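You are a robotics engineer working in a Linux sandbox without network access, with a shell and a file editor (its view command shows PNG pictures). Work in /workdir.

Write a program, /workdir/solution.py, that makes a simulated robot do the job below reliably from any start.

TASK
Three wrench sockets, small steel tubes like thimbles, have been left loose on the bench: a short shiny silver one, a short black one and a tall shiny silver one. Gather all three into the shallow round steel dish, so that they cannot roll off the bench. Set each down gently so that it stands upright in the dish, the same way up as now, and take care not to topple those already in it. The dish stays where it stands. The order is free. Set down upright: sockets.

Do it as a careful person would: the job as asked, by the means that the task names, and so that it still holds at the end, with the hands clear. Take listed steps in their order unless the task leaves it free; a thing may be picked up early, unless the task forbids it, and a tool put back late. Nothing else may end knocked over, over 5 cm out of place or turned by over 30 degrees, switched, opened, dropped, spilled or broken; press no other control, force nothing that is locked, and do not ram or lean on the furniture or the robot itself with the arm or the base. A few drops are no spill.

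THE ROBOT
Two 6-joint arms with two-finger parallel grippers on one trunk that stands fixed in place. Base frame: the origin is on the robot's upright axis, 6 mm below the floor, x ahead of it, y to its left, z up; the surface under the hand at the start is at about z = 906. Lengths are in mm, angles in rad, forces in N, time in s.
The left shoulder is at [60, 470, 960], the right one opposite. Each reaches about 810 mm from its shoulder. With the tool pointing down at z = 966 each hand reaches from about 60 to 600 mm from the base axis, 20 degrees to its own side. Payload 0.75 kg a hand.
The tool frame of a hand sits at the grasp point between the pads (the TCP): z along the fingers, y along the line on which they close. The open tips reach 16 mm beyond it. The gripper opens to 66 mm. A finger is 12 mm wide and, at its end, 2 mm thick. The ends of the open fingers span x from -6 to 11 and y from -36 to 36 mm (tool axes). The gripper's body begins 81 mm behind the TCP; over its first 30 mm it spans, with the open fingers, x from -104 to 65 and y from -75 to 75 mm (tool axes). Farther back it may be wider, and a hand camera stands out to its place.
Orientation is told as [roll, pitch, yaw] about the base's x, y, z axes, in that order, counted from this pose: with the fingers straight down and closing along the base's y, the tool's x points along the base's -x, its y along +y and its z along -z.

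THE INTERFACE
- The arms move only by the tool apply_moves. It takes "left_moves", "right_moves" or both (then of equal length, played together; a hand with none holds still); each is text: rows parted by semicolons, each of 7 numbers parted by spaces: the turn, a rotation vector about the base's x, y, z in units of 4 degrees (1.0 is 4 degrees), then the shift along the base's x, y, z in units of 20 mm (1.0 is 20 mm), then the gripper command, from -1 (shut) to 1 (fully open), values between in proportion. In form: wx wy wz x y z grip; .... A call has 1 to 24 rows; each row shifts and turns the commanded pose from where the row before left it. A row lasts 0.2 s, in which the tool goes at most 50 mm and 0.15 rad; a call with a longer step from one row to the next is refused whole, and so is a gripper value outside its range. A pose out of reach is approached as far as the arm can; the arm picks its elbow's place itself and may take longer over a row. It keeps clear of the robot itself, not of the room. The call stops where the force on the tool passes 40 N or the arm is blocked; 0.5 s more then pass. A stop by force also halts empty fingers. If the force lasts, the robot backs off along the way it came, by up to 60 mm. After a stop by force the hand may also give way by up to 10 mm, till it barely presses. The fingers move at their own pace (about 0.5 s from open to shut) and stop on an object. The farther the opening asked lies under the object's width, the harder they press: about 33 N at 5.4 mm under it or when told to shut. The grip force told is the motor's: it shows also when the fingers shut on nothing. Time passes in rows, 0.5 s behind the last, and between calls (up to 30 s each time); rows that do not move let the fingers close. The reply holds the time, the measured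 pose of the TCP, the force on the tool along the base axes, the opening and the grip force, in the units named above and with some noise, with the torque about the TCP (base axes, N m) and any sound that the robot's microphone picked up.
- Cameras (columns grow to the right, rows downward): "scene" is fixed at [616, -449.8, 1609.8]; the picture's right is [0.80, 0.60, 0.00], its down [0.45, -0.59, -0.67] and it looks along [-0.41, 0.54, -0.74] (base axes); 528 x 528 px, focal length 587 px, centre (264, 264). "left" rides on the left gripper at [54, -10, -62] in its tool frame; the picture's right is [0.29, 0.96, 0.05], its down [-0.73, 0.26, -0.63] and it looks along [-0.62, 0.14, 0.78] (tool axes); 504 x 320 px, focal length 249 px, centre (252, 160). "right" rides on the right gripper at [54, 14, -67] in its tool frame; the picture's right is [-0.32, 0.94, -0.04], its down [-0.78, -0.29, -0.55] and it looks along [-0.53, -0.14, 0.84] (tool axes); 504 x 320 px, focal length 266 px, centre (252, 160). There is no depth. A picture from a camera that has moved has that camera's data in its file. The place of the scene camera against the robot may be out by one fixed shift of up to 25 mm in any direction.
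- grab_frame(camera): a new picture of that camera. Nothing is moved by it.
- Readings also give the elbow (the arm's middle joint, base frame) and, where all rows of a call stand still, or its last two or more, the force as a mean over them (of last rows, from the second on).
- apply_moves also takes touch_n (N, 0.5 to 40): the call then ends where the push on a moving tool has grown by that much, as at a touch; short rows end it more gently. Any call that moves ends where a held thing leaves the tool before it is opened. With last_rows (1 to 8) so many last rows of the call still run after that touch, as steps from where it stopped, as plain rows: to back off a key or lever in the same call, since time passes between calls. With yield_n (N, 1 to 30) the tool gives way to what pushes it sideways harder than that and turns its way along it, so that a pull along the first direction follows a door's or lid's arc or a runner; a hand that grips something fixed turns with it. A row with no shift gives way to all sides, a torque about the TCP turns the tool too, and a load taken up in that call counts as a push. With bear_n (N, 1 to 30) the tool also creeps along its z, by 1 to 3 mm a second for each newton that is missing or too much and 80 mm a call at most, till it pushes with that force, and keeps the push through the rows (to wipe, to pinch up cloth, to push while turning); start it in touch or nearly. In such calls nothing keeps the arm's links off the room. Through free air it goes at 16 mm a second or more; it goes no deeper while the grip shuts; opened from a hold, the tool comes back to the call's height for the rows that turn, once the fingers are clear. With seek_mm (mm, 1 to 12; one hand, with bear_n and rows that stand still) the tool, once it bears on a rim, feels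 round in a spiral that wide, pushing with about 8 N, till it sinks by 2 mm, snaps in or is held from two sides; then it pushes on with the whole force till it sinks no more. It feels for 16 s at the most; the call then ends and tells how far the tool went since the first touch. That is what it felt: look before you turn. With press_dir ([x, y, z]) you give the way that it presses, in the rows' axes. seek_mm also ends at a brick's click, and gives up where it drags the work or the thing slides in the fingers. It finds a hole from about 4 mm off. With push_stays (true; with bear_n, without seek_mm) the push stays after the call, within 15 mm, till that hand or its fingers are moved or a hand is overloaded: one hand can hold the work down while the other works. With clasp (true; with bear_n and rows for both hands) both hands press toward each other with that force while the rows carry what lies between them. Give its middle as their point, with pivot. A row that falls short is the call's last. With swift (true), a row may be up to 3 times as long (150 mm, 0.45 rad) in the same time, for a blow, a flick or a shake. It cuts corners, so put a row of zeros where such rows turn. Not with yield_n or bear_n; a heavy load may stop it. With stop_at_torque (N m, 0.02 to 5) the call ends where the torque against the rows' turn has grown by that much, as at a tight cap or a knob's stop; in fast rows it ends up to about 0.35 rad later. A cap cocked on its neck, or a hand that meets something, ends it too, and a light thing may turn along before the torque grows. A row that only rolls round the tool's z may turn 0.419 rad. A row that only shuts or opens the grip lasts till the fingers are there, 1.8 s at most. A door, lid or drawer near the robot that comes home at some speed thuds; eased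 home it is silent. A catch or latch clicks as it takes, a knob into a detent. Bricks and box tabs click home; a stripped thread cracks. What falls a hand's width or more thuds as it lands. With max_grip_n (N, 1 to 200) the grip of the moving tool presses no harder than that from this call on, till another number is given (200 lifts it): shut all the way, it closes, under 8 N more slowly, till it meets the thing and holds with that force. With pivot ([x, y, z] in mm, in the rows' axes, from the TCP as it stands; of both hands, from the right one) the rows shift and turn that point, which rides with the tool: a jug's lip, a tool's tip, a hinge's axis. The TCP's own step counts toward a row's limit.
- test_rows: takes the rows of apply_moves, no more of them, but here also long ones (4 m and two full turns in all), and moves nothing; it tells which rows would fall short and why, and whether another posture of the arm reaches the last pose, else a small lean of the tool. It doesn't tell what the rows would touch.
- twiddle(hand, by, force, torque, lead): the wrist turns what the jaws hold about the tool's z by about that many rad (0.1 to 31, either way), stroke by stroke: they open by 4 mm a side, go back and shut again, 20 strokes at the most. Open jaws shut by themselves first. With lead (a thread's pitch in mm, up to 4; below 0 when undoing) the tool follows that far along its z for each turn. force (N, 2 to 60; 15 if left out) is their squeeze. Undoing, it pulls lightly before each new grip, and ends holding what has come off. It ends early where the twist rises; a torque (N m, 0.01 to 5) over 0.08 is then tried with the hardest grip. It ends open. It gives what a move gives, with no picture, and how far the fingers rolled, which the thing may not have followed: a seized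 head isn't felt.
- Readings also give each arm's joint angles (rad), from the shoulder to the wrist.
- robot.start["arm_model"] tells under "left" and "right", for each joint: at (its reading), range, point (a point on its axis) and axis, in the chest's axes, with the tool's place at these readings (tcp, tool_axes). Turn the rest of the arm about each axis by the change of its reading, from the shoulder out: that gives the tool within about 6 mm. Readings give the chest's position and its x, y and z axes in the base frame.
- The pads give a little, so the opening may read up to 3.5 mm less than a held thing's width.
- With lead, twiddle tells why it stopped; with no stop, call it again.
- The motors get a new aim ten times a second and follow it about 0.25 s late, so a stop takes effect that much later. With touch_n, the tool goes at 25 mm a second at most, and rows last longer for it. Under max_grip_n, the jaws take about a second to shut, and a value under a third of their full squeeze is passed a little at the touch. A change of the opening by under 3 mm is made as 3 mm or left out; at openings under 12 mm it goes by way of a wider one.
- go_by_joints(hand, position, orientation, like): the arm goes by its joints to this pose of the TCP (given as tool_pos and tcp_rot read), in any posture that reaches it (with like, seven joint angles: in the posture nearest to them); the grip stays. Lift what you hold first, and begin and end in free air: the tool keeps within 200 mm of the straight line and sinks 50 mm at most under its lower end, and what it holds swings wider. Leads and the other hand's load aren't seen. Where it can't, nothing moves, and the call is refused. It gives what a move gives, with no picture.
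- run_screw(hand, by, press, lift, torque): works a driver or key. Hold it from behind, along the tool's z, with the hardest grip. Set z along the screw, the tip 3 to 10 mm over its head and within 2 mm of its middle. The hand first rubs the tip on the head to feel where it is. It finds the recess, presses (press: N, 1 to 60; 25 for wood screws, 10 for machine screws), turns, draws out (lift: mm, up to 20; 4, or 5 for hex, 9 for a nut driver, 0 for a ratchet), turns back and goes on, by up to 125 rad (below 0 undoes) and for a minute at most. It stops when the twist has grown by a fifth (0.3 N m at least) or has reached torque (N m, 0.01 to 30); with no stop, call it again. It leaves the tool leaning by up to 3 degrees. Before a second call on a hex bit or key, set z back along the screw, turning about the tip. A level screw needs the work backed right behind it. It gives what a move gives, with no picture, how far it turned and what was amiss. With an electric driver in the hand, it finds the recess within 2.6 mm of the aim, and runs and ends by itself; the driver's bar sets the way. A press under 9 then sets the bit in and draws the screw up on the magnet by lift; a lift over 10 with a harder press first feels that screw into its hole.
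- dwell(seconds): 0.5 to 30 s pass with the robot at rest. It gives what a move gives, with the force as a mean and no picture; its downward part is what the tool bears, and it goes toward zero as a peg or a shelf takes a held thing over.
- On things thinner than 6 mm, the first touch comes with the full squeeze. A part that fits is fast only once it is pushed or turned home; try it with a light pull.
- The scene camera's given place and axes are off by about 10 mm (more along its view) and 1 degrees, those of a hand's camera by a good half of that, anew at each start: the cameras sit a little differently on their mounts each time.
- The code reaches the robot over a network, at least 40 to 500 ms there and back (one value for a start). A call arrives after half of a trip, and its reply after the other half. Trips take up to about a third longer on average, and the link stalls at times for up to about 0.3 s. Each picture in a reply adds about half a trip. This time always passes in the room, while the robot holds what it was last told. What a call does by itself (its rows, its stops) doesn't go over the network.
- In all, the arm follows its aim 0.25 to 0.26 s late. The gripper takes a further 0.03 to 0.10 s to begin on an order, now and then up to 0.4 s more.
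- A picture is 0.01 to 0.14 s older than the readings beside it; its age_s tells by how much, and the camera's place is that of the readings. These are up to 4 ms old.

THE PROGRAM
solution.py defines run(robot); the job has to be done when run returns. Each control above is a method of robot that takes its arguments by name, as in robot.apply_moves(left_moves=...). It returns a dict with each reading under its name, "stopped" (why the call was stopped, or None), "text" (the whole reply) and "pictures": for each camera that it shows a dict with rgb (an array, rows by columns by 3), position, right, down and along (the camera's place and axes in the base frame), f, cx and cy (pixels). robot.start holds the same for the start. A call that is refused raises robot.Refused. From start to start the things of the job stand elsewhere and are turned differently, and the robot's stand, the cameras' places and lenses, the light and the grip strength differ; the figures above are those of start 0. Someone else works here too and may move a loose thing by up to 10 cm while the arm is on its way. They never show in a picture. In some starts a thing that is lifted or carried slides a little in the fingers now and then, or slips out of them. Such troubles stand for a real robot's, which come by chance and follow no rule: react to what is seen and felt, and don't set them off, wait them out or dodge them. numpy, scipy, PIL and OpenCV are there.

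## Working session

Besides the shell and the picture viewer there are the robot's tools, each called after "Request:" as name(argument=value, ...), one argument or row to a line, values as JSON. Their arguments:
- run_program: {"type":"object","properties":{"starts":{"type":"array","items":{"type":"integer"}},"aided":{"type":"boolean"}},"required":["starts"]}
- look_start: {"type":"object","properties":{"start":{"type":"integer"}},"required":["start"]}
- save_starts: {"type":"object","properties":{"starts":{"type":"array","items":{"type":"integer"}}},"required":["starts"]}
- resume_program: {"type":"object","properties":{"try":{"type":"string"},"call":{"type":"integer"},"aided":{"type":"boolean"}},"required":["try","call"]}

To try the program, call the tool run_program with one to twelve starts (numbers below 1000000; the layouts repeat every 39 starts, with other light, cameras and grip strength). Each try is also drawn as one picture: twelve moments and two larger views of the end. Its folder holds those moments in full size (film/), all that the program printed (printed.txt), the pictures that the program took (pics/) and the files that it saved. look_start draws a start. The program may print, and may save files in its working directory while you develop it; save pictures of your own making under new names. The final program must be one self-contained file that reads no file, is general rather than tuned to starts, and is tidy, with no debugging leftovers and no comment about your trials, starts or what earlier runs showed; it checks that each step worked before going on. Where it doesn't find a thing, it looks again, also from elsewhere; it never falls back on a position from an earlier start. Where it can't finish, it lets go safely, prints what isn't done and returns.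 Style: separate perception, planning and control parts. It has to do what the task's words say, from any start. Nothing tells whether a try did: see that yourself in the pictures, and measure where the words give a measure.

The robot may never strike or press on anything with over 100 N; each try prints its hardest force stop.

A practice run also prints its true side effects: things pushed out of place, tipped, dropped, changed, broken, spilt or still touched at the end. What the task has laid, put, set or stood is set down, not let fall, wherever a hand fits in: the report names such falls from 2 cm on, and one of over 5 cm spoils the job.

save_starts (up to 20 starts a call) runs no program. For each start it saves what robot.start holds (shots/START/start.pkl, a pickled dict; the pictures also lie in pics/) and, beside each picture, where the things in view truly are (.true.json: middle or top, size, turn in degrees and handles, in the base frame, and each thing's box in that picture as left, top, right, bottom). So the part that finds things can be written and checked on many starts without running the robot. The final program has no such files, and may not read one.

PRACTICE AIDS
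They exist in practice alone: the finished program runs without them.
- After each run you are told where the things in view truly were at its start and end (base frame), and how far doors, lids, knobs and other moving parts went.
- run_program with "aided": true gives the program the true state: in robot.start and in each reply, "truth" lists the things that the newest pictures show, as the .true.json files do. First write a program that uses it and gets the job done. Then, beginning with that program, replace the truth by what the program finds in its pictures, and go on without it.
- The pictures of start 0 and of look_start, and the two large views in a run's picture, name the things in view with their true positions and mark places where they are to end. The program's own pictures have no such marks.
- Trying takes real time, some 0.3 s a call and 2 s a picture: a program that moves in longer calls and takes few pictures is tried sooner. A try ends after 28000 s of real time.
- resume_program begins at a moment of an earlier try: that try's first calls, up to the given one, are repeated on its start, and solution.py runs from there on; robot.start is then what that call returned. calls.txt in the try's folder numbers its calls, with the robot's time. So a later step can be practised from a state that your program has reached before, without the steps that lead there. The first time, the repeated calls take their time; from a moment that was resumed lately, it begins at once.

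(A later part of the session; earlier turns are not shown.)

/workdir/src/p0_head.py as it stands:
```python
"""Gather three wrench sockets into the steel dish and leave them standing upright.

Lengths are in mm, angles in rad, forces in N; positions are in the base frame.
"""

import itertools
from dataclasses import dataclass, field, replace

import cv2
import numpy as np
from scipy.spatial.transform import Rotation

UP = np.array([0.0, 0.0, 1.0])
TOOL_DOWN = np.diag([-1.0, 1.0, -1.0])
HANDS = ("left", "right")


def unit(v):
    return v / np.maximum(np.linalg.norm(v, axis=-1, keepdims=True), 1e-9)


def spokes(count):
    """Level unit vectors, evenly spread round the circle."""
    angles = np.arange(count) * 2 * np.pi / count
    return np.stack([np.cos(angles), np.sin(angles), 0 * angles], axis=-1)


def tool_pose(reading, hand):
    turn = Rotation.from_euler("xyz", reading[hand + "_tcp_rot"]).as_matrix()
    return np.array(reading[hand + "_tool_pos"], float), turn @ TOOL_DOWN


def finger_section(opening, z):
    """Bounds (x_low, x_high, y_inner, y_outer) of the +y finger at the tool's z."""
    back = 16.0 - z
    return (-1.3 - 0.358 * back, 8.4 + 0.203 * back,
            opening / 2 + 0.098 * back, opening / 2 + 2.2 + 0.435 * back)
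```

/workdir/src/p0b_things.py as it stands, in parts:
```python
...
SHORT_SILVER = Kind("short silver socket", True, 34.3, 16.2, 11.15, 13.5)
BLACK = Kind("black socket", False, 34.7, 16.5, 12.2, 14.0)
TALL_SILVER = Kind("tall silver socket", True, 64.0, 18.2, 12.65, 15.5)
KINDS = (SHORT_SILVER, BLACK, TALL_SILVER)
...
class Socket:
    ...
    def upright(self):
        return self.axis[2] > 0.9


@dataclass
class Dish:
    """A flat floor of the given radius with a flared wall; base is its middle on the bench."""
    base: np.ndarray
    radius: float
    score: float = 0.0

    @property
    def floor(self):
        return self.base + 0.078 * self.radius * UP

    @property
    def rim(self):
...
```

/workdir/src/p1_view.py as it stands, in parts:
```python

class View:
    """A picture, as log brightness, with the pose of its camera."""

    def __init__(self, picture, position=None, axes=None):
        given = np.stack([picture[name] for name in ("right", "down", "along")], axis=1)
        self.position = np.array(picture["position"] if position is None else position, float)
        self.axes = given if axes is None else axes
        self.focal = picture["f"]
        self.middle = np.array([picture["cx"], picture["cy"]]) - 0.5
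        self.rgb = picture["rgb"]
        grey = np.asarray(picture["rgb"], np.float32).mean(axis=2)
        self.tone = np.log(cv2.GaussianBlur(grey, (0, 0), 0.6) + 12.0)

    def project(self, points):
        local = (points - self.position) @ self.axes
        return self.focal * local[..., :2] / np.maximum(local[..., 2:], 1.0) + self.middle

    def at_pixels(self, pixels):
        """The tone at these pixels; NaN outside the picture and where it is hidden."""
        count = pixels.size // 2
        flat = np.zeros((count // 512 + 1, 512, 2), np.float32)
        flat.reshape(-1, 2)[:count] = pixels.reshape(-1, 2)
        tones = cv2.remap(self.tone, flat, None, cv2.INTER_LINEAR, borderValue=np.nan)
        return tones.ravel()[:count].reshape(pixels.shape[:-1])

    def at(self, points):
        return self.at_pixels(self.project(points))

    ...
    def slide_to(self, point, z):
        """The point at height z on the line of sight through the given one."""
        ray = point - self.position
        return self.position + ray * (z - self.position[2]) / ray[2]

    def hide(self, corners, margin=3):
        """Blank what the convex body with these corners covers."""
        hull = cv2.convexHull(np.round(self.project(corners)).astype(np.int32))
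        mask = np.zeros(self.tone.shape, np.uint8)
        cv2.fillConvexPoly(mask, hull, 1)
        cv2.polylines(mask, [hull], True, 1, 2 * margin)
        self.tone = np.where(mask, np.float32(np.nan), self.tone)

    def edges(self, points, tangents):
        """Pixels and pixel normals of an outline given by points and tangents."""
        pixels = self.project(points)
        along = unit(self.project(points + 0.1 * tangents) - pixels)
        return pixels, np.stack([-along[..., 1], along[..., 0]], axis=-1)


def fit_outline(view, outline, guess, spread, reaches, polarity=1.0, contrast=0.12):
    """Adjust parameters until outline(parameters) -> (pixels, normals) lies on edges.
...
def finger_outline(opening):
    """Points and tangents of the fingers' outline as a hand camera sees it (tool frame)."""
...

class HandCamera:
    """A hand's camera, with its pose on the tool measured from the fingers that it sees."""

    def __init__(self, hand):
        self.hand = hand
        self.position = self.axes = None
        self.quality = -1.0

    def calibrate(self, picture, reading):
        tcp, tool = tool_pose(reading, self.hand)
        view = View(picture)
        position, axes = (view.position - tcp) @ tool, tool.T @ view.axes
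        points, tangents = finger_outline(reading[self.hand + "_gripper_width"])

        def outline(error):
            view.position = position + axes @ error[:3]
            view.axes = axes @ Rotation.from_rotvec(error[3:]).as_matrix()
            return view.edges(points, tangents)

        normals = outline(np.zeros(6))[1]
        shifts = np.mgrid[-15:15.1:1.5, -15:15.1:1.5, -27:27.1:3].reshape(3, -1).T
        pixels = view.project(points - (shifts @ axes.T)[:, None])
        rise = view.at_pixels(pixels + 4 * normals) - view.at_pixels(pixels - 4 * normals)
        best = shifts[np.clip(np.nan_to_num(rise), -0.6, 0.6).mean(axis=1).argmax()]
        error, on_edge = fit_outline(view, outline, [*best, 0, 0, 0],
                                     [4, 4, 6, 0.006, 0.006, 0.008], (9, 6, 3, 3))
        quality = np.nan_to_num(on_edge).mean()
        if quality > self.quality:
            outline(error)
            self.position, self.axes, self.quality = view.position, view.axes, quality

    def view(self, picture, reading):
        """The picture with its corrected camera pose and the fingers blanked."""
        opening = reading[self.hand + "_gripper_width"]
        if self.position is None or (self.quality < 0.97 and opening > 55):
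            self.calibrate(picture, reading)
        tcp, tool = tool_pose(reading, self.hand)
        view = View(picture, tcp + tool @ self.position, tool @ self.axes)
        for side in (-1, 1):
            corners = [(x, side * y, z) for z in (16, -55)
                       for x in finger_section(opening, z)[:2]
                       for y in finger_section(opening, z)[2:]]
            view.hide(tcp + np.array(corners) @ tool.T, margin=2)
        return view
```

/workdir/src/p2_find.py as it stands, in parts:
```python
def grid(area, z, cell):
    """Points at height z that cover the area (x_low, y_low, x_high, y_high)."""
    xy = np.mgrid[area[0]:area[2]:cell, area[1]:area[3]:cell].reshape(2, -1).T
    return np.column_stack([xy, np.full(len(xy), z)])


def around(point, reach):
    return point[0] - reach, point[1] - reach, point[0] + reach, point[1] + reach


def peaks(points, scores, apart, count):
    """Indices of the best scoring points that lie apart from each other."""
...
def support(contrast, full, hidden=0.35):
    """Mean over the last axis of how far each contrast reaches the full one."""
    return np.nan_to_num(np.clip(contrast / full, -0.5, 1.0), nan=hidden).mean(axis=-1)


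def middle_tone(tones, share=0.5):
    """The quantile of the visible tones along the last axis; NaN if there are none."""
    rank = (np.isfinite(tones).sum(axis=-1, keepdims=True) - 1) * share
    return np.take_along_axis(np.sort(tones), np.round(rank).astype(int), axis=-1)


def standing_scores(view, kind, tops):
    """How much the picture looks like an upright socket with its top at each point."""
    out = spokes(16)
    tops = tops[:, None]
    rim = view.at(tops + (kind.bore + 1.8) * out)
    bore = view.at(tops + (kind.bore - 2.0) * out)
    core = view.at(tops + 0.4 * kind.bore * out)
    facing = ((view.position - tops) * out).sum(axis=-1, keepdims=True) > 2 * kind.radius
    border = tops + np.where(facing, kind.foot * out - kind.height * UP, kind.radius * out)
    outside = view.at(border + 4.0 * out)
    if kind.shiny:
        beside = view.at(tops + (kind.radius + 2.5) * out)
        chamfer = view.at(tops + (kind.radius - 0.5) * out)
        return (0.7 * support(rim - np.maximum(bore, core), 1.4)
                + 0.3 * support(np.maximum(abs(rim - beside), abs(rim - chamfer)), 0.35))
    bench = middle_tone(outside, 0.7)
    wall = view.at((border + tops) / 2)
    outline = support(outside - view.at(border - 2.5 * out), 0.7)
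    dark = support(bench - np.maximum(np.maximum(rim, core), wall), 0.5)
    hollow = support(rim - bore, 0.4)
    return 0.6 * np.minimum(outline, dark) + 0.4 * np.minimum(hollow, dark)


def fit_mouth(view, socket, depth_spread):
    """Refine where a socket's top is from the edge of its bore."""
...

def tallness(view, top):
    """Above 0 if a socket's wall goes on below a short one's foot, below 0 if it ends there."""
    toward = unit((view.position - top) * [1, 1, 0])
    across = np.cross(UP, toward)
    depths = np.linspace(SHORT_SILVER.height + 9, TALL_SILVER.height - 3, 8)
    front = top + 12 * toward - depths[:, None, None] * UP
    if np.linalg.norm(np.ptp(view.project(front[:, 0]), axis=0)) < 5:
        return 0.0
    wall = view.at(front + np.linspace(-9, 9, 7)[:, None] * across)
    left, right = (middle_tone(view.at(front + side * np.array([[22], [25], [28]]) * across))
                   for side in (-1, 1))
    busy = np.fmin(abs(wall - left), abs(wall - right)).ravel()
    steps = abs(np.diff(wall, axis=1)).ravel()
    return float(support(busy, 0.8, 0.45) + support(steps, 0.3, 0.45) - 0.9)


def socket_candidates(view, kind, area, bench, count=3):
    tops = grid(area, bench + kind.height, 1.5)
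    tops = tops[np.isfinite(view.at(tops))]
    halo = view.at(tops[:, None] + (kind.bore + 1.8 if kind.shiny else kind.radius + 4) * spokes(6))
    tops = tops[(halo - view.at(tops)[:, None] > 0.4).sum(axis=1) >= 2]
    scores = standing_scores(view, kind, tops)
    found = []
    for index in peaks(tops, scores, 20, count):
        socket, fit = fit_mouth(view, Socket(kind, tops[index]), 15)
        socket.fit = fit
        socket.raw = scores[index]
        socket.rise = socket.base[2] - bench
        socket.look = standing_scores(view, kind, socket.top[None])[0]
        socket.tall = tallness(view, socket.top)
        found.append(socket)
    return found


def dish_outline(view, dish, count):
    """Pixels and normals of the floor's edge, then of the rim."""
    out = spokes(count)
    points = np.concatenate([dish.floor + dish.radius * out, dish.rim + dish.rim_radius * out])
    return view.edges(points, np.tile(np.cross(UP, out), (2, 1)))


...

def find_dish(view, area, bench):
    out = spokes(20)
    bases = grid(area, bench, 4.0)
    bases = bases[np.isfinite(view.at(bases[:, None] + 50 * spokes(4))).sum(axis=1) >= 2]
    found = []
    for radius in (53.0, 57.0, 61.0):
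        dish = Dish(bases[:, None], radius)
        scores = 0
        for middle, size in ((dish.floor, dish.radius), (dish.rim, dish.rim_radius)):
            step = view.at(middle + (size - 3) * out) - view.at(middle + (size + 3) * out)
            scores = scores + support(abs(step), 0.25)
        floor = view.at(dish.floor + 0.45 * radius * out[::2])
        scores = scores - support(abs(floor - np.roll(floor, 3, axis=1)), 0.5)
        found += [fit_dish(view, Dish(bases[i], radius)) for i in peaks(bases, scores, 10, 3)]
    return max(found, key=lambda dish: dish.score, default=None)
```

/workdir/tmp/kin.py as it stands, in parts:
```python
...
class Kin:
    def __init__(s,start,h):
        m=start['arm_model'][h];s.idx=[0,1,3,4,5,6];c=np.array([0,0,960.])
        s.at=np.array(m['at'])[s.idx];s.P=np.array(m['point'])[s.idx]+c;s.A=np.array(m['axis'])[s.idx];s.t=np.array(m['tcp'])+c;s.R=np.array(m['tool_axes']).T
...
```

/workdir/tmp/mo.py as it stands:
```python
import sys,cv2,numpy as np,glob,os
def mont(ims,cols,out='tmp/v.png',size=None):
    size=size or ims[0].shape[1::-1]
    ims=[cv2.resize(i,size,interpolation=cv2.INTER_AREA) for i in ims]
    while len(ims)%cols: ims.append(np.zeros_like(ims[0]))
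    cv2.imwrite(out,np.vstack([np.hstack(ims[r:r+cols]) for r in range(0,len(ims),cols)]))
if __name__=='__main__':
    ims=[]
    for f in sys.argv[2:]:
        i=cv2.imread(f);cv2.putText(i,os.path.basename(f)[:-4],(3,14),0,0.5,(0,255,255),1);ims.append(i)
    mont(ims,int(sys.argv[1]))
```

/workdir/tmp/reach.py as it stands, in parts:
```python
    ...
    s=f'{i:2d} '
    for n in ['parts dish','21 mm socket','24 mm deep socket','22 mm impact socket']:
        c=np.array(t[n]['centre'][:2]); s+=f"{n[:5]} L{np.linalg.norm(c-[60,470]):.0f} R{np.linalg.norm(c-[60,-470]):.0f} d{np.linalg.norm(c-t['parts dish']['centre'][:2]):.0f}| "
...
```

```bash
cd /workdir && python3 - <<'E'
s=open('src/p2_find.py').read()
a=s.index('def tallness');b=s.index('def dish_outline')
s=s[:a]+'''def tallness(view, top):
    """Above 0 if a socket's wall goes on below a short one's foot, below 0 if it ends there."""
    toward = unit((view.position - top) * [1, 1, 0])
    across = np.cross(UP, toward)
    depths = np.linspace(SHORT_SILVER.height + 9, TALL_SILVER.height - 3, 8)
    front = top + 12 * toward - depths[:, None, None] * UP
    if unit(view.position - top)[2] > 0.96:
        return 0.0
    wall = view.at(front + np.linspace(-9, 9, 7)[:, None] * across)
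    left, right = (middle_tone(view.at(front + side * np.array([[22], [25], [28]]) * across))
                   for side in (-1, 1))
    busy = np.fmin(abs(wall - left), abs(wall - right)).ravel()
    steps = abs(np.diff(wall, axis=1)).ravel()
    return float(support(busy, 0.8, 0.55) + support(steps, 0.3, 0.55) - 1.1)


def standing_candidates(view, kind, area, ground=0.0):
    """Scored upright sockets of this kind in the area."""
    tops = grid(area, ground + kind.height, 1.5)
    tops = tops[np.isfinite(view.at(tops))]
    halo = view.at(tops[:, None] + (kind.bore + 1.8 if kind.shiny else kind.radius + 4) * spokes(6))
    tops = tops[(halo - view.at(tops)[:, None] > 0.4).sum(axis=1) >= 2]
    found = []
    for index in peaks(tops, standing_scores(view, kind, tops), 20, 3):
        socket, seen = fit_mouth(view, Socket(kind, tops[index]), 15)
        socket.score = (standing_scores(view, kind, socket.top[None])[0] * min(1, seen / 0.75)
                        - 0.1 * ((socket.base[2] - ground) / 22) ** 2)
        if kind.shiny:
            agreement = tallness(view, socket.top) * (1 if kind is TALL_SILVER else -1)
            socket.score += 0.5 * np.clip(agreement, -0.6, 0.0)
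        found.append(socket)
    return [socket for socket in found if socket.score > 0.6]


def find_standing(view, area=WORK_AREA, kinds=KINDS):
    """The most likely upright socket of each kind, with no mouth given to two kinds."""
    def distinct(a, b):
        return np.linalg.norm(view.slide_to(a.top, b.top[2]) - b.top) > 1.4 * b.kind.radius

    choices = [standing_candidates(view, kind, area) + [None] for kind in kinds]
    groups = [[s for s in group if s] for group in itertools.product(*choices)]
    groups = [g for g in groups if all(distinct(a, b) for a, b in itertools.combinations(g, 2))]
    best = max(groups, key=lambda group: sum(socket.score - 0.7 for socket in group))
    return {socket.kind: socket for socket in best}


def track_standing(view, socket, reach):
    """The upright socket seen again within reach of where it was, or None."""
    found = standing_candidates(view, socket.kind, around(socket.top, reach), socket.base[2])
    return max(found, key=lambda s: s.score, default=None)


def track_held(view, socket):
    """The socket between the fingers, found by its mouth, or None."""
    out = spokes(24)
    tops = socket.top + np.mgrid[-9:9.1, -9:9.1, -15:6.1:3].reshape(3, -1).T
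    rim, bore = (view.at(tops[:, None] + (socket.kind.bore + d) * out) for d in (1.2, -1.2))
    scores = support(rim - bore, 1.0 if socket.kind.shiny else 0.4)
    found, seen = fit_mouth(view, replace(socket, top=tops[scores.argmax()]), 4)
    return found if scores.max() > 0.5 and seen > 0.5 else None


def bareness(view, spots):
    """For each spot, how plain the bench looks round it: 1 is bare, NaN unseen."""
    rings = view.at(spots[:, None, None] + np.arange(4, 45, 5.0)[:, None] * spokes(16)[:, None])
    steps = abs(np.diff(rings)).reshape(len(spots), -1)
    return 1 - middle_tone(steps, 0.97)[:, 0]


'''+s[b:]
s=s.replace('''        return (0.7 * support(rim - np.maximum(bore, core), 1.4)
                + 0.3 * support(np.maximum(abs(rim - beside), abs(rim - chamfer)), 0.35))
''','''        dull = np.nan_to_num(middle_tone(outside) - middle_tone(rim, 0.75))[:, 0]
        return (0.7 * support(rim - np.maximum(bore, core), 1.2)
                + 0.3 * support(np.maximum(abs(rim - beside), abs(rim - chamfer)), 0.35)
                - np.clip(dull - 0.2, 0.0, 0.5))
''')
s=s.replace('def find_dish(view, area, bench):','def find_dish(view, area=WORK_AREA):').replace('grid(area, bench, 4.0)','grid(area, 0.0, 4.0)')
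s=s.replace('''    return max(found, key=lambda dish: dish.score, default=None)''','''    return max((d for d in found if d.score > 0.55), key=lambda d: d.score, default=None)''')
open('src/p2_find.py','w').write(s)

s=open('src/p1_view.py').read()
s=s.replace('''    def __init__(self, picture, position=None, axes=None):
        given = np.stack([picture[name] for name in ("right", "down", "along")], axis=1)
        self.position = np.array(picture["position"] if position is None else position, float)
        self.axes = given if axes is None else axes
''','''    def __init__(self, picture, position, axes):
        self.position, self.axes = position, axes
''')
s=s.replace('''class View:''','''def camera_pose(picture):
    axes = np.stack([picture[name] for name in ("right", "down", "along")], axis=1)
    return np.array(picture["position"], float), axes


class View:''')
a=s.index('class HandCamera')
s=s[:a]+'''class HandCamera:
    """A hand's camera, with its pose on the tool measured from the fingers that it sees."""

    def __init__(self, picture, tcp, tool):
        position, axes = camera_pose(picture)
        self.told_position, self.told_axes = (position - tcp) @ tool, tool.T @ axes
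        self.position, self.axes, self.quality = self.told_position, self.told_axes, 0.0

    def calibrate(self, picture, opening):
        view = View(picture, self.told_position, self.told_axes)
        points, tangents = finger_outline(opening)

        def outline(error):
            view.position = self.told_position + self.told_axes @ error[:3]
            view.axes = self.told_axes @ Rotation.from_rotvec(error[3:]).as_matrix()
            return view.edges(points, tangents)

        normals = outline(np.zeros(6))[1]
        shifts = np.mgrid[-15:15.1:1.5, -15:15.1:1.5, -27:27.1:3].reshape(3, -1).T
        pixels = view.project(points - (shifts @ self.told_axes.T)[:, None])
        rise = view.at_pixels(pixels + 4 * normals) - view.at_pixels(pixels - 4 * normals)
        best = shifts[np.clip(np.nan_to_num(rise), -0.6, 0.6).mean(axis=1).argmax()]
        error, on_edge = fit_outline(view, outline, [*best, 0, 0, 0],
                                     [4, 4, 6, 0.006, 0.006, 0.008], (9, 6, 3, 3))
        quality = np.nan_to_num(on_edge).mean()
        if quality > self.quality:
            outline(error)
            self.position, self.axes, self.quality = view.position, view.axes, quality

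    def read_tool_pose(self, picture):
        """The tool's pose as the motors read it when the picture was taken."""
        position, axes = camera_pose(picture)
        tool = axes @ self.told_axes.T
        return position - tool @ self.told_position, tool

    def view(self, picture, tcp, tool, opening):
        """The picture as taken from this tool pose, with the fingers blanked."""
        view = View(picture, tcp + tool @ self.position, tool @ self.axes)
        for side in (-1, 1):
            corners = [(x, side * y, z) for z in (16, -55)
                       for x in finger_section(opening, z)[:2]
                       for y in finger_section(opening, z)[2:]]
            view.hide(tcp + np.array(corners) @ tool.T, margin=2)
        return view
'''
open('src/p1_view.py','w').write(s)

s=open('src/p0_head.py').read()
s=s.replace('''HANDS = ("left", "right")
''','''HANDS = ("left", "right")
FULL_OPENING = 66.0
ROUGH_BENCH_HEIGHT = 903.0
WORK_AREA = (220.0, -480.0, 720.0, 480.0)
''')
s=s.replace('''def tool_pose(''','''def level_distance(a, b):
    return np.linalg.norm((a - b)[..., :2], axis=-1)


def tool_pose(''')
open('src/p0_head.py','w').write(s)

s=open('src/p0b_things.py').read()
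s=s.replace('''        return self.axis[2] > 0.9
''','''        return self.axis[2] > 0.9

    def hull(self):
        """Points on the socket's wall, from end to end."""
        out = Rotation.align_vectors([self.axis], [UP])[0].apply(spokes(12))
        return (np.linspace(self.base, self.top, 3)[:, None] + self.kind.radius * out).reshape(-1, 3)

    def distance(self, points):
        offset = points - self.middle
        along = offset @ self.axis
        across = np.sqrt(np.maximum((offset ** 2).sum(axis=-1) - along ** 2, 0)) - self.kind.radius
        beyond = abs(along) - self.kind.height / 2
        return (np.hypot(np.maximum(across, 0), np.maximum(beyond, 0))
                + np.minimum(np.maximum(across, beyond), 0))
''')
s+='''
    def distance(self, points):
        """From each point to the dish's wall."""
        out = level_distance(points, self.base) - self.radius
        up = points[..., 2] - self.floor[2]
        run, rise = self.rim_radius - self.radius, self.rim[2] - self.floor[2]
        share = np.clip((out * run + up * rise) / (run ** 2 + rise ** 2), 0, 1)
        return np.hypot(out - share * run, up - share * rise) - 3.0

    def covers(self, point):
        return level_distance(point, self.base) < self.radius
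'''
open('src/p0b_things.py','w').write(s)
E
cat > src/p4_plan.py <<'E'


# ---------------------------------------------------------------------------- planning

LEANS = np.radians([16, 22, 28, 33, 38, 42])
TWISTS = np.radians(np.arange(165, 60, -10)) * np.array([[1], [-1]])
GRIP_DEPTH = 7.0
SLOT_SHARE = 0.54
SLOT_COUNT = 24
RELAY_COST = 6.0
TOO_COSTLY = 1000.0


@dataclass
class Pose:
    """A tool pose. Twist is the yaw counted from the arm's bearing, lean the pitch.

    With a twist near pi the fingers lean away from the shoulder, which lengthens the
    reach, and the hand's camera looks straight down.
    """
    position: np.ndarray
    twist: float
    lean: float
    roll: float = 0.0


@dataclass
class Transfer:
    """One pick and set-down by one hand; target is where the socket's base is to stand."""
    kind: Kind
    hand: str
    lean: float
    pick_twist: float
    place_twist: float
    target: np.ndarray
    into_dish: bool


def approach_opening(kind):
    return min(2 * kind.radius + 26, FULL_OPENING)


def release_opening(kind):
    return 2 * kind.radius + 11


def gripper_points(opening):
    """Points (tool frame) and radii of balls that stand for the fingers and the hand's body."""
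    balls = []
    for side, z in itertools.product((-1, 1), (16, 4, -8, -22, -38, -55)):
        low, high, inner, outer = finger_section(opening, max(z, -45))
        balls += [(x, side * y, z, 0) for x in (low, high) for y in (inner, outer)]
    balls += [(x, y, -96, 19) for x in (-20, 12) for y in (-60, -30, 0, 30, 60)]
    balls += [(x, y, z, 19) for x, z in ((-92, -109), (-64, -122), (-98, -128)) for y in (-10, 10)]
    balls += [(56, y, -72, 18) for y in (-14, 14)]
    balls = np.array(balls, float)
    return balls[:, :3], balls[:, 3]


class Kinematics:
    """Which tool poses an arm reaches with its elbow up."""

    def __init__(self, start, hand):
        model = start["arm_model"][hand]
        shoulder, elbow, wrist = np.array(model["point"])[[1, 3, 5]]
        self.shoulder = shoulder + start["chest position"] - ROUGH_BENCH_HEIGHT * UP
        self.upper = np.linalg.norm(elbow - shoulder)
        self.fore = np.linalg.norm(wrist - elbow)
        self.hand_length = np.linalg.norm(model["tcp"] - wrist)
        self.span = self.upper + self.fore - 10
        self.twist_limit = model["range"][6][1] - 0.15

    def bearing(self, position):
        offset = position - self.shoulder
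        return np.arctan2(offset[..., 1], offset[..., 0])

    def orientation(self, pose):
        angles = np.stack(np.broadcast_arrays(
            pose.roll, pose.lean, self.bearing(pose.position) + pose.twist), axis=-1)
        turns = Rotation.from_euler("xyz", angles.reshape(-1, 3)).as_matrix()
        return turns.reshape(*angles.shape, 3) @ TOOL_DOWN

    def reaches(self, pose):
        tool = self.orientation(pose)
        fingers, closing = tool[..., 2], tool[..., 1]
        wrist = pose.position - self.hand_length * fingers - self.shoulder
        length = np.linalg.norm(wrist, axis=-1, keepdims=True)
        bend = (self.fore ** 2 + length ** 2 - self.upper ** 2) / (2 * self.fore * length)
        slope = np.arccos(wrist[..., 2:] / length) + np.arccos(np.clip(bend, -1, 1))
        forearm = np.sin(slope) * unit(wrist * [1, 1, 0]) + np.cos(slope) * UP
        pitch = np.arccos(np.clip((forearm * fingers).sum(axis=-1), -1, 1))
        hinge = unit(np.cross(forearm, fingers))
        twist = np.arctan2((np.cross(closing, hinge) * fingers).sum(axis=-1),
                           (hinge * closing).sum(axis=-1))
        return ((length[..., 0] < self.span) & (length[..., 0] > 200) & (abs(hinge[..., 2]) < 0.75)
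                & (pitch > 0.4) & (pitch < 2.05) & (abs(twist) < self.twist_limit))

    def within_reach(self, pose):
        """The pose, drawn toward the shoulder as far as the arm's length demands."""
        for _ in range(3):
            wrist = pose.position - self.hand_length * self.orientation(pose)[:, 2] - self.shoulder
            excess = np.hypot(*wrist[:2]) - np.sqrt((self.span + 5) ** 2 - wrist[2] ** 2)
            pose = replace(pose, position=pose.position - max(excess, 0) * unit(wrist * [1, 1, 0]))
        return pose


def between(start, goal, shares):
    """The poses at these shares of the straight way from start to goal."""
    return Pose(start.position + shares[:, None] * (goal.position - start.position),
                *(a + shares * (b - a) for a, b in ((start.twist, goal.twist),
                                                    (start.lean, goal.lean),
                                                    (start.roll, goal.roll))))


def crowding(clearance, wanted=12.0):
    """The cost of passing a thing with this clearance."""
    return np.maximum(wanted - clearance, 0) ** 2 / 10 + 40.0 * (clearance < 0)


class Grips:
    """All ways for a hand to hold an upright socket at some places, with their costs.

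    Cost arrays are indexed by place, lean, side of the twist and twist.
    """

    def __init__(self, arm, kind, bases, opening, lift, dish):
        tcp = (bases + (kind.height - GRIP_DEPTH) * UP)[:, None, None, None]
        pose = Pose(tcp, TWISTS, LEANS[:, None, None])
        points, self.radii = gripper_points(opening)
        self.points = tcp[..., None, :] + points @ np.swapaxes(arm.orientation(pose), -1, -2)
        self.dish = dish
        self.known = {}
        outward = 8 * unit((tcp - arm.shoulder) * [1, 1, 0])
        reached = arm.reaches(pose) & arm.reaches(replace(pose, position=tcp + lift * UP))
        with_ease = arm.reaches(replace(pose, position=tcp + lift * UP + outward))
        body_height = (self.points[..., 2] - self.radii)[..., self.radii > 0].min(axis=-1)
        self.own_cost = (TOO_COSTLY * ~reached + 3.0 * ~with_ease
                         + ((np.degrees(pose.lean) - 26) / 10) ** 2
                         + ((np.degrees(abs(pose.twist)) - 155) / 50) ** 2
                         + crowding(body_height, 20) + crowding(self.clearance(dish)))

    def clearance(self, thing):
        return (thing.distance(self.points) - self.radii).min(axis=-1)

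    def cost(self, sockets, place=slice(None)):
        """The costs at one place or at all, with these other sockets about."""
        total = self.own_cost[place]
        for socket in sockets:
            key = (socket.kind, *socket.top)
            if key not in self.known:
                wanted = 12 if self.dish.covers(socket.middle) else 18
                self.known[key] = crowding(self.clearance(socket), wanted)
            total = total + self.known[key][place]
        return total


def best_grip(pick, place):
    """Cost, lean and both twists of the cheapest grip that serves a pick and a set-down."""
    total = pick.min(axis=-1) + place.min(axis=-1)
    lean, side = np.unravel_index(total.argmin(), total.shape)
    return (total[lean, side], LEANS[lean],
            TWISTS[side, pick[lean, side].argmin()], TWISTS[side, place[lean, side].argmin()])


class Planner:
    """Chooses the order, the places in the dish, the hands and the grips.

    A socket that no hand can bring all the way is first stood where both hands reach.
    """

    def __init__(self, arms, dish, sockets, spots):
        self.arms, self.dish, self.sockets, self.spots = arms, dish, sockets, spots
        self.slots = dish.floor + SLOT_SHARE * dish.radius * spokes(SLOT_COUNT)
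        self.grips = functools.cache(self.make_grips)
        self.relay = functools.cache(self.plan_relay)

    def make_grips(self, hand, kind, where):
        base = self.sockets[kind].base
        if where == "pick" and not self.dish.covers(base):
            return Grips(self.arms[hand], kind, base[None], approach_opening(kind), 25, self.dish)
        if where == "spots":
            return Grips(self.arms[hand], kind, self.spots, approach_opening(kind), 50, self.dish)
        bases = self.slots if where == "slots" else base[None]
        return Grips(self.arms[hand], kind, bases, release_opening(kind), 48, self.dish)

    def plan_relay(self, kind, taker, bystanders):
        """For each lean and side of the taker's grip, the cost and the transfer before it."""
        giver = HANDS[1 - HANDS.index(taker)]
        others = [self.sockets[other] for other in bystanders]
        pick = self.grips(giver, kind, "pick").cost(others, 0)
        give = self.grips(giver, kind, "spots").cost(others)
        take = self.grips(taker, kind, "spots").cost(others)
        giving = (pick.min(axis=-1) + give.min(axis=-1)).min(axis=(1, 2))
        total = (giving + self.spot_cost(kind, others))[:, None, None] + take.min(axis=-1)
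        return total.min(axis=0) + RELAY_COST, total.argmin(axis=0), giver, pick, give

    def spot_cost(self, kind, others):
        """Prefers roomy spots on the way to the dish and far from the bench's front edge."""
        room = np.min([thing.distance(self.spots + 30 * UP) for thing in [self.dish, *others]], 0)
        way = (level_distance(self.spots, self.sockets[kind].middle)
               + level_distance(self.spots, self.dish.base))
        return (crowding(room - kind.radius, 30) / 4 + way / 200
                + np.maximum(400 - self.spots[:, 0], 0) / 30)

    def delivery(self, kind, slot, bystanders, in_dish):
        """Cost and first transfer of the cheapest way to get a socket to a slot."""
        others = [self.sockets[other] for other in bystanders] + in_dish
        target = self.slots[slot]
        options = []
        for hand in HANDS:
            place = self.grips(hand, kind, "slots").cost(others, slot)
            cost, *grip = best_grip(self.grips(hand, kind, "pick").cost(others, 0), place)
            options.append((cost, Transfer(kind, hand, *grip, target, True)))
            if len(self.spots) and cost > place.min() + RELAY_COST and place.min() < TOO_COSTLY:
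                costs, spots, giver, pick, give = self.relay(kind, hand, bystanders)
                costs = costs + place.min(axis=-1)
                spot = spots.flat[costs.argmin()]
                grip = best_grip(pick, give[spot])[1:]
                options.append((costs.min(), Transfer(kind, giver, *grip, self.spots[spot], False)))
        cost, transfer = min(options, key=lambda option: option[0])
        gaps = [other.distance(target + 20 * UP) - kind.radius for other in in_dish]
        return cost + sum(2 * crowding(gap, 17) for gap in gaps), transfer

    def arrangements(self, count):
        """Sets of slots for this many sockets, each about a third of a turn from the next."""
        third = SLOT_COUNT // 3
        steps = [third] if count != 2 else [third - 1, third, third + 1]
        return {tuple((first + way * step * n) % SLOT_COUNT for n in range(count))
                for first in range(SLOT_COUNT) for way in (1, -1) for step in steps}

    def next_transfer(self, waiting):
        """Cost of the best way to bring in the waiting kinds, and the transfer it begins with."""
        best = (np.inf, None)
        staying = [socket for kind, socket in self.sockets.items() if kind not in waiting]
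        for order in itertools.permutations(waiting):
            for slots in self.arrangements(len(order)):
                in_dish, steps = list(staying), []
                for n, (kind, slot) in enumerate(zip(order, slots)):
                    steps.append(self.delivery(kind, slot, frozenset(order[n + 1:]), in_dish))
                    in_dish.append(Socket(kind, self.slots[slot] + kind.height * UP))
                cost = sum(step[0] for step in steps)
                if cost < best[0] and steps[0][0] < TOO_COSTLY:
                    best = (cost, steps[0][1])
        return best


def carry_height(arm, start, goal, load, opening, things):
    """The lowest TCP height at which hand and load (tool frame) pass over all things."""
    points, radii = gripper_points(opening)
    points, radii = np.concatenate([points, load]), np.concatenate([radii, np.zeros(len(load))])
    way = between(start, goal, np.linspace(0, 1, 40))
    swept = (way.position * [1, 1, 0])[:, None] + points @ np.swapaxes(arm.orientation(way), 1, 2)
    height = 25 - swept[..., 2].min()
    while min((thing.distance(swept + height * UP) - radii).min() for thing in things) < 15:
        height += 3
    return height
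E
sed -i 's/^import itertools/import functools\nimport itertools/' src/p0_head.py
cat > tmp/data.py <<'E'
import pickle,glob,json,sys,os,time,numpy as np,cv2
sys.path.insert(0,'/workdir/tmp')
np.set_printoptions(linewidth=220,suppress=True,precision=2)
for f in sorted(glob.glob('/workdir/src/p*.py')): exec(compile(open(f).read(),f,'exec'))
from mo import mont
KK={'21':SHORT_SILVER,'22':BLACK,'24':TALL_SILVER}
def tr(things): 
    return {o['name'][:2]:o for o in things if 'socket' in o['name'] or o['name']=='parts dish'}
def starts():
    for i in sorted(int(os.path.basename(p)) for p in glob.glob('/workdir/shots/*')):
        yield i,pickle.load(open(f'/workdir/shots/{i}/start.pkl','rb')),tr(json.load(open(f'/workdir/shots/{i}/pics/000_scene.true.json'))['things'])
def show(v,tag=''):
    im=v.rgb[:,:,::-1].copy();im[np.isnan(v.tone),0]=120;cv2.putText(im,str(tag),(3,14),0,0.5,(0,255,255),1);return im
def dots(im,px,col=(0,0,255),r=1):
    for a in px.reshape(-1,2): cv2.circle(im,tuple(np.round(np.clip(a,-1e4,1e4)).astype(int)),r,col,-1)
E
cat > tmp/pl.py <<'E'
from data import *
for i,st,T in starts():
    if i>=39:break
    arms={h:Kinematics(st,h) for h in HANDS}
    dish=Dish(np.array([*T['pa']['centre'][:2],0.]),T['pa']['size'][0]*.383)
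    S={K:Socket(K,np.array([*T[k]['centre'][:2],K.height])) for k,K in KK.items()}
    spots=grid((340,-160,541,161),0,20.);spots=spots[np.all([level_distance(spots,a.shoulder)<690 for a in arms.values()],0)]
    w=list(KINDS);s=f'{i:2d} ';t0=time.time()
    for n in range(8):
        if not w:break
        c,t=Planner(arms,dish,S,spots).next_transfer(w)
        if t is None: s+='NONE';break
        s+=f"{c:.0f}:{t.kind.name[:2]} {t.hand[0]} {np.degrees(t.lean):.0f} {np.degrees(t.pick_twist):.0f}>{np.degrees(t.place_twist):.0f} "+(f"a{np.degrees(np.arctan2(*(t.target-dish.base)[1::-1])):.0f}" if t.into_dish else str(t.target[:2]))+' | '
        S[t.kind]=Socket(t.kind,t.target+t.kind.height*UP)
        if t.into_dish:w.remove(t.kind)
    print(s,f'{time.time()-t0:.0f}s')
E
python3 tmp/pl.py
```

```text
 0 3:sh l 33 -155>-165 a150 | 0:bl r 28 155>155 a15 | 0:ta r 28 155>155 a-105 |  5s
 1 2:sh l 33 155>165 a-60 | 0:ta l 28 155>155 a60 | 0:bl l 22 -155>-145 a180 |  5s
 2 1:bl l 33 -155>-145 a0 | 0:sh l 28 155>155 a120 | 0:ta l 28 155>155 a-120 |  4s
 3 2:sh l 33 155>165 a-60 | 0:ta l 28 155>165 a60 | 0:bl l 28 -155>-145 a180 |  4s
 4 4:bl l 38 155>145 a-75 | 0:sh l 28 -155>-155 a165 | 0:ta l 28 155>155 a45 |  4s
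 5 2:sh l 22 155>165 a135 | 2:bl r 33 -155>-155 a-105 | 0:ta l 28 155>155 a15 |  5s
 6 4:sh l 22 155>155 a120 | 3:bl r 33 -155>-165 a-120 | 1:ta l 33 155>165 a15 |  6s
 7 9:bl r 28 155>155 [480.   0.] | 1:bl l 28 155>155 a-60 | 0:sh l 28 -155>-145 a180 | 0:ta l 28 155>155 a60 |  7s
 8 4:sh l 28 -155>-155 a165 | 3:bl l 38 155>165 a-60 | 0:ta l 28 155>155 a60 |  5s
 9 3:sh l 22 155>165 a135 | 2:bl r 33 -155>-155 a-105 | 0:ta l 28 155>165 a15 |  6s
10 12:sh l 33 155>145 a-75 | 11:ta l 28 155>155 a45 | 10:bl r 38 155>155 [460.   0.] | 0:bl l 28 -155>-155 a165 |  6s
11 4:sh l 22 155>165 a135 | 3:bl r 33 -155>-165 a-120 | 0:ta l 28 155>155 a30 |  6s
12 1:bl r 28 155>155 a-150 | 0:ta l 28 155>155 a-30 | 0:sh l 28 155>145 a90 |  7s
13 5:sh l 28 155>165 a120 | 5:bl r 33 -155>-165 a-120 | 0:ta l 28 155>155 a0 |  7s
14 6:bl l 42 165>155 a-60 | 0:sh l 28 -155>-145 a180 | 0:ta l 28 155>155 a75 |  5s
15 14:sh l 28 155>145 [460.  20.] | 6:sh r 28 -155>-155 a60 | 5:bl r 28 155>145 a180 | 5:ta r 42 165>155 a-60 |  8s
16 6:sh r 42 -155>-165 a60 | 0:ta r 28 155>155 a-60 | 0:bl r 28 155>135 a180 |  6s
17 1:bl r 28 155>165 a30 | 0:ta r 28 155>155 a-90 | 0:sh l 28 -155>-155 a150 |  6s
18 2:sh l 33 -155>-155 a0 | 0:bl r 28 -155>-165 a-120 | 0:ta l 28 155>155 a120 |  6s
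19 4:bl l 38 -165>-155 a-15 | 0:ta l 28 155>165 a-135 | 0:sh l 28 155>145 a105 |  7s
```

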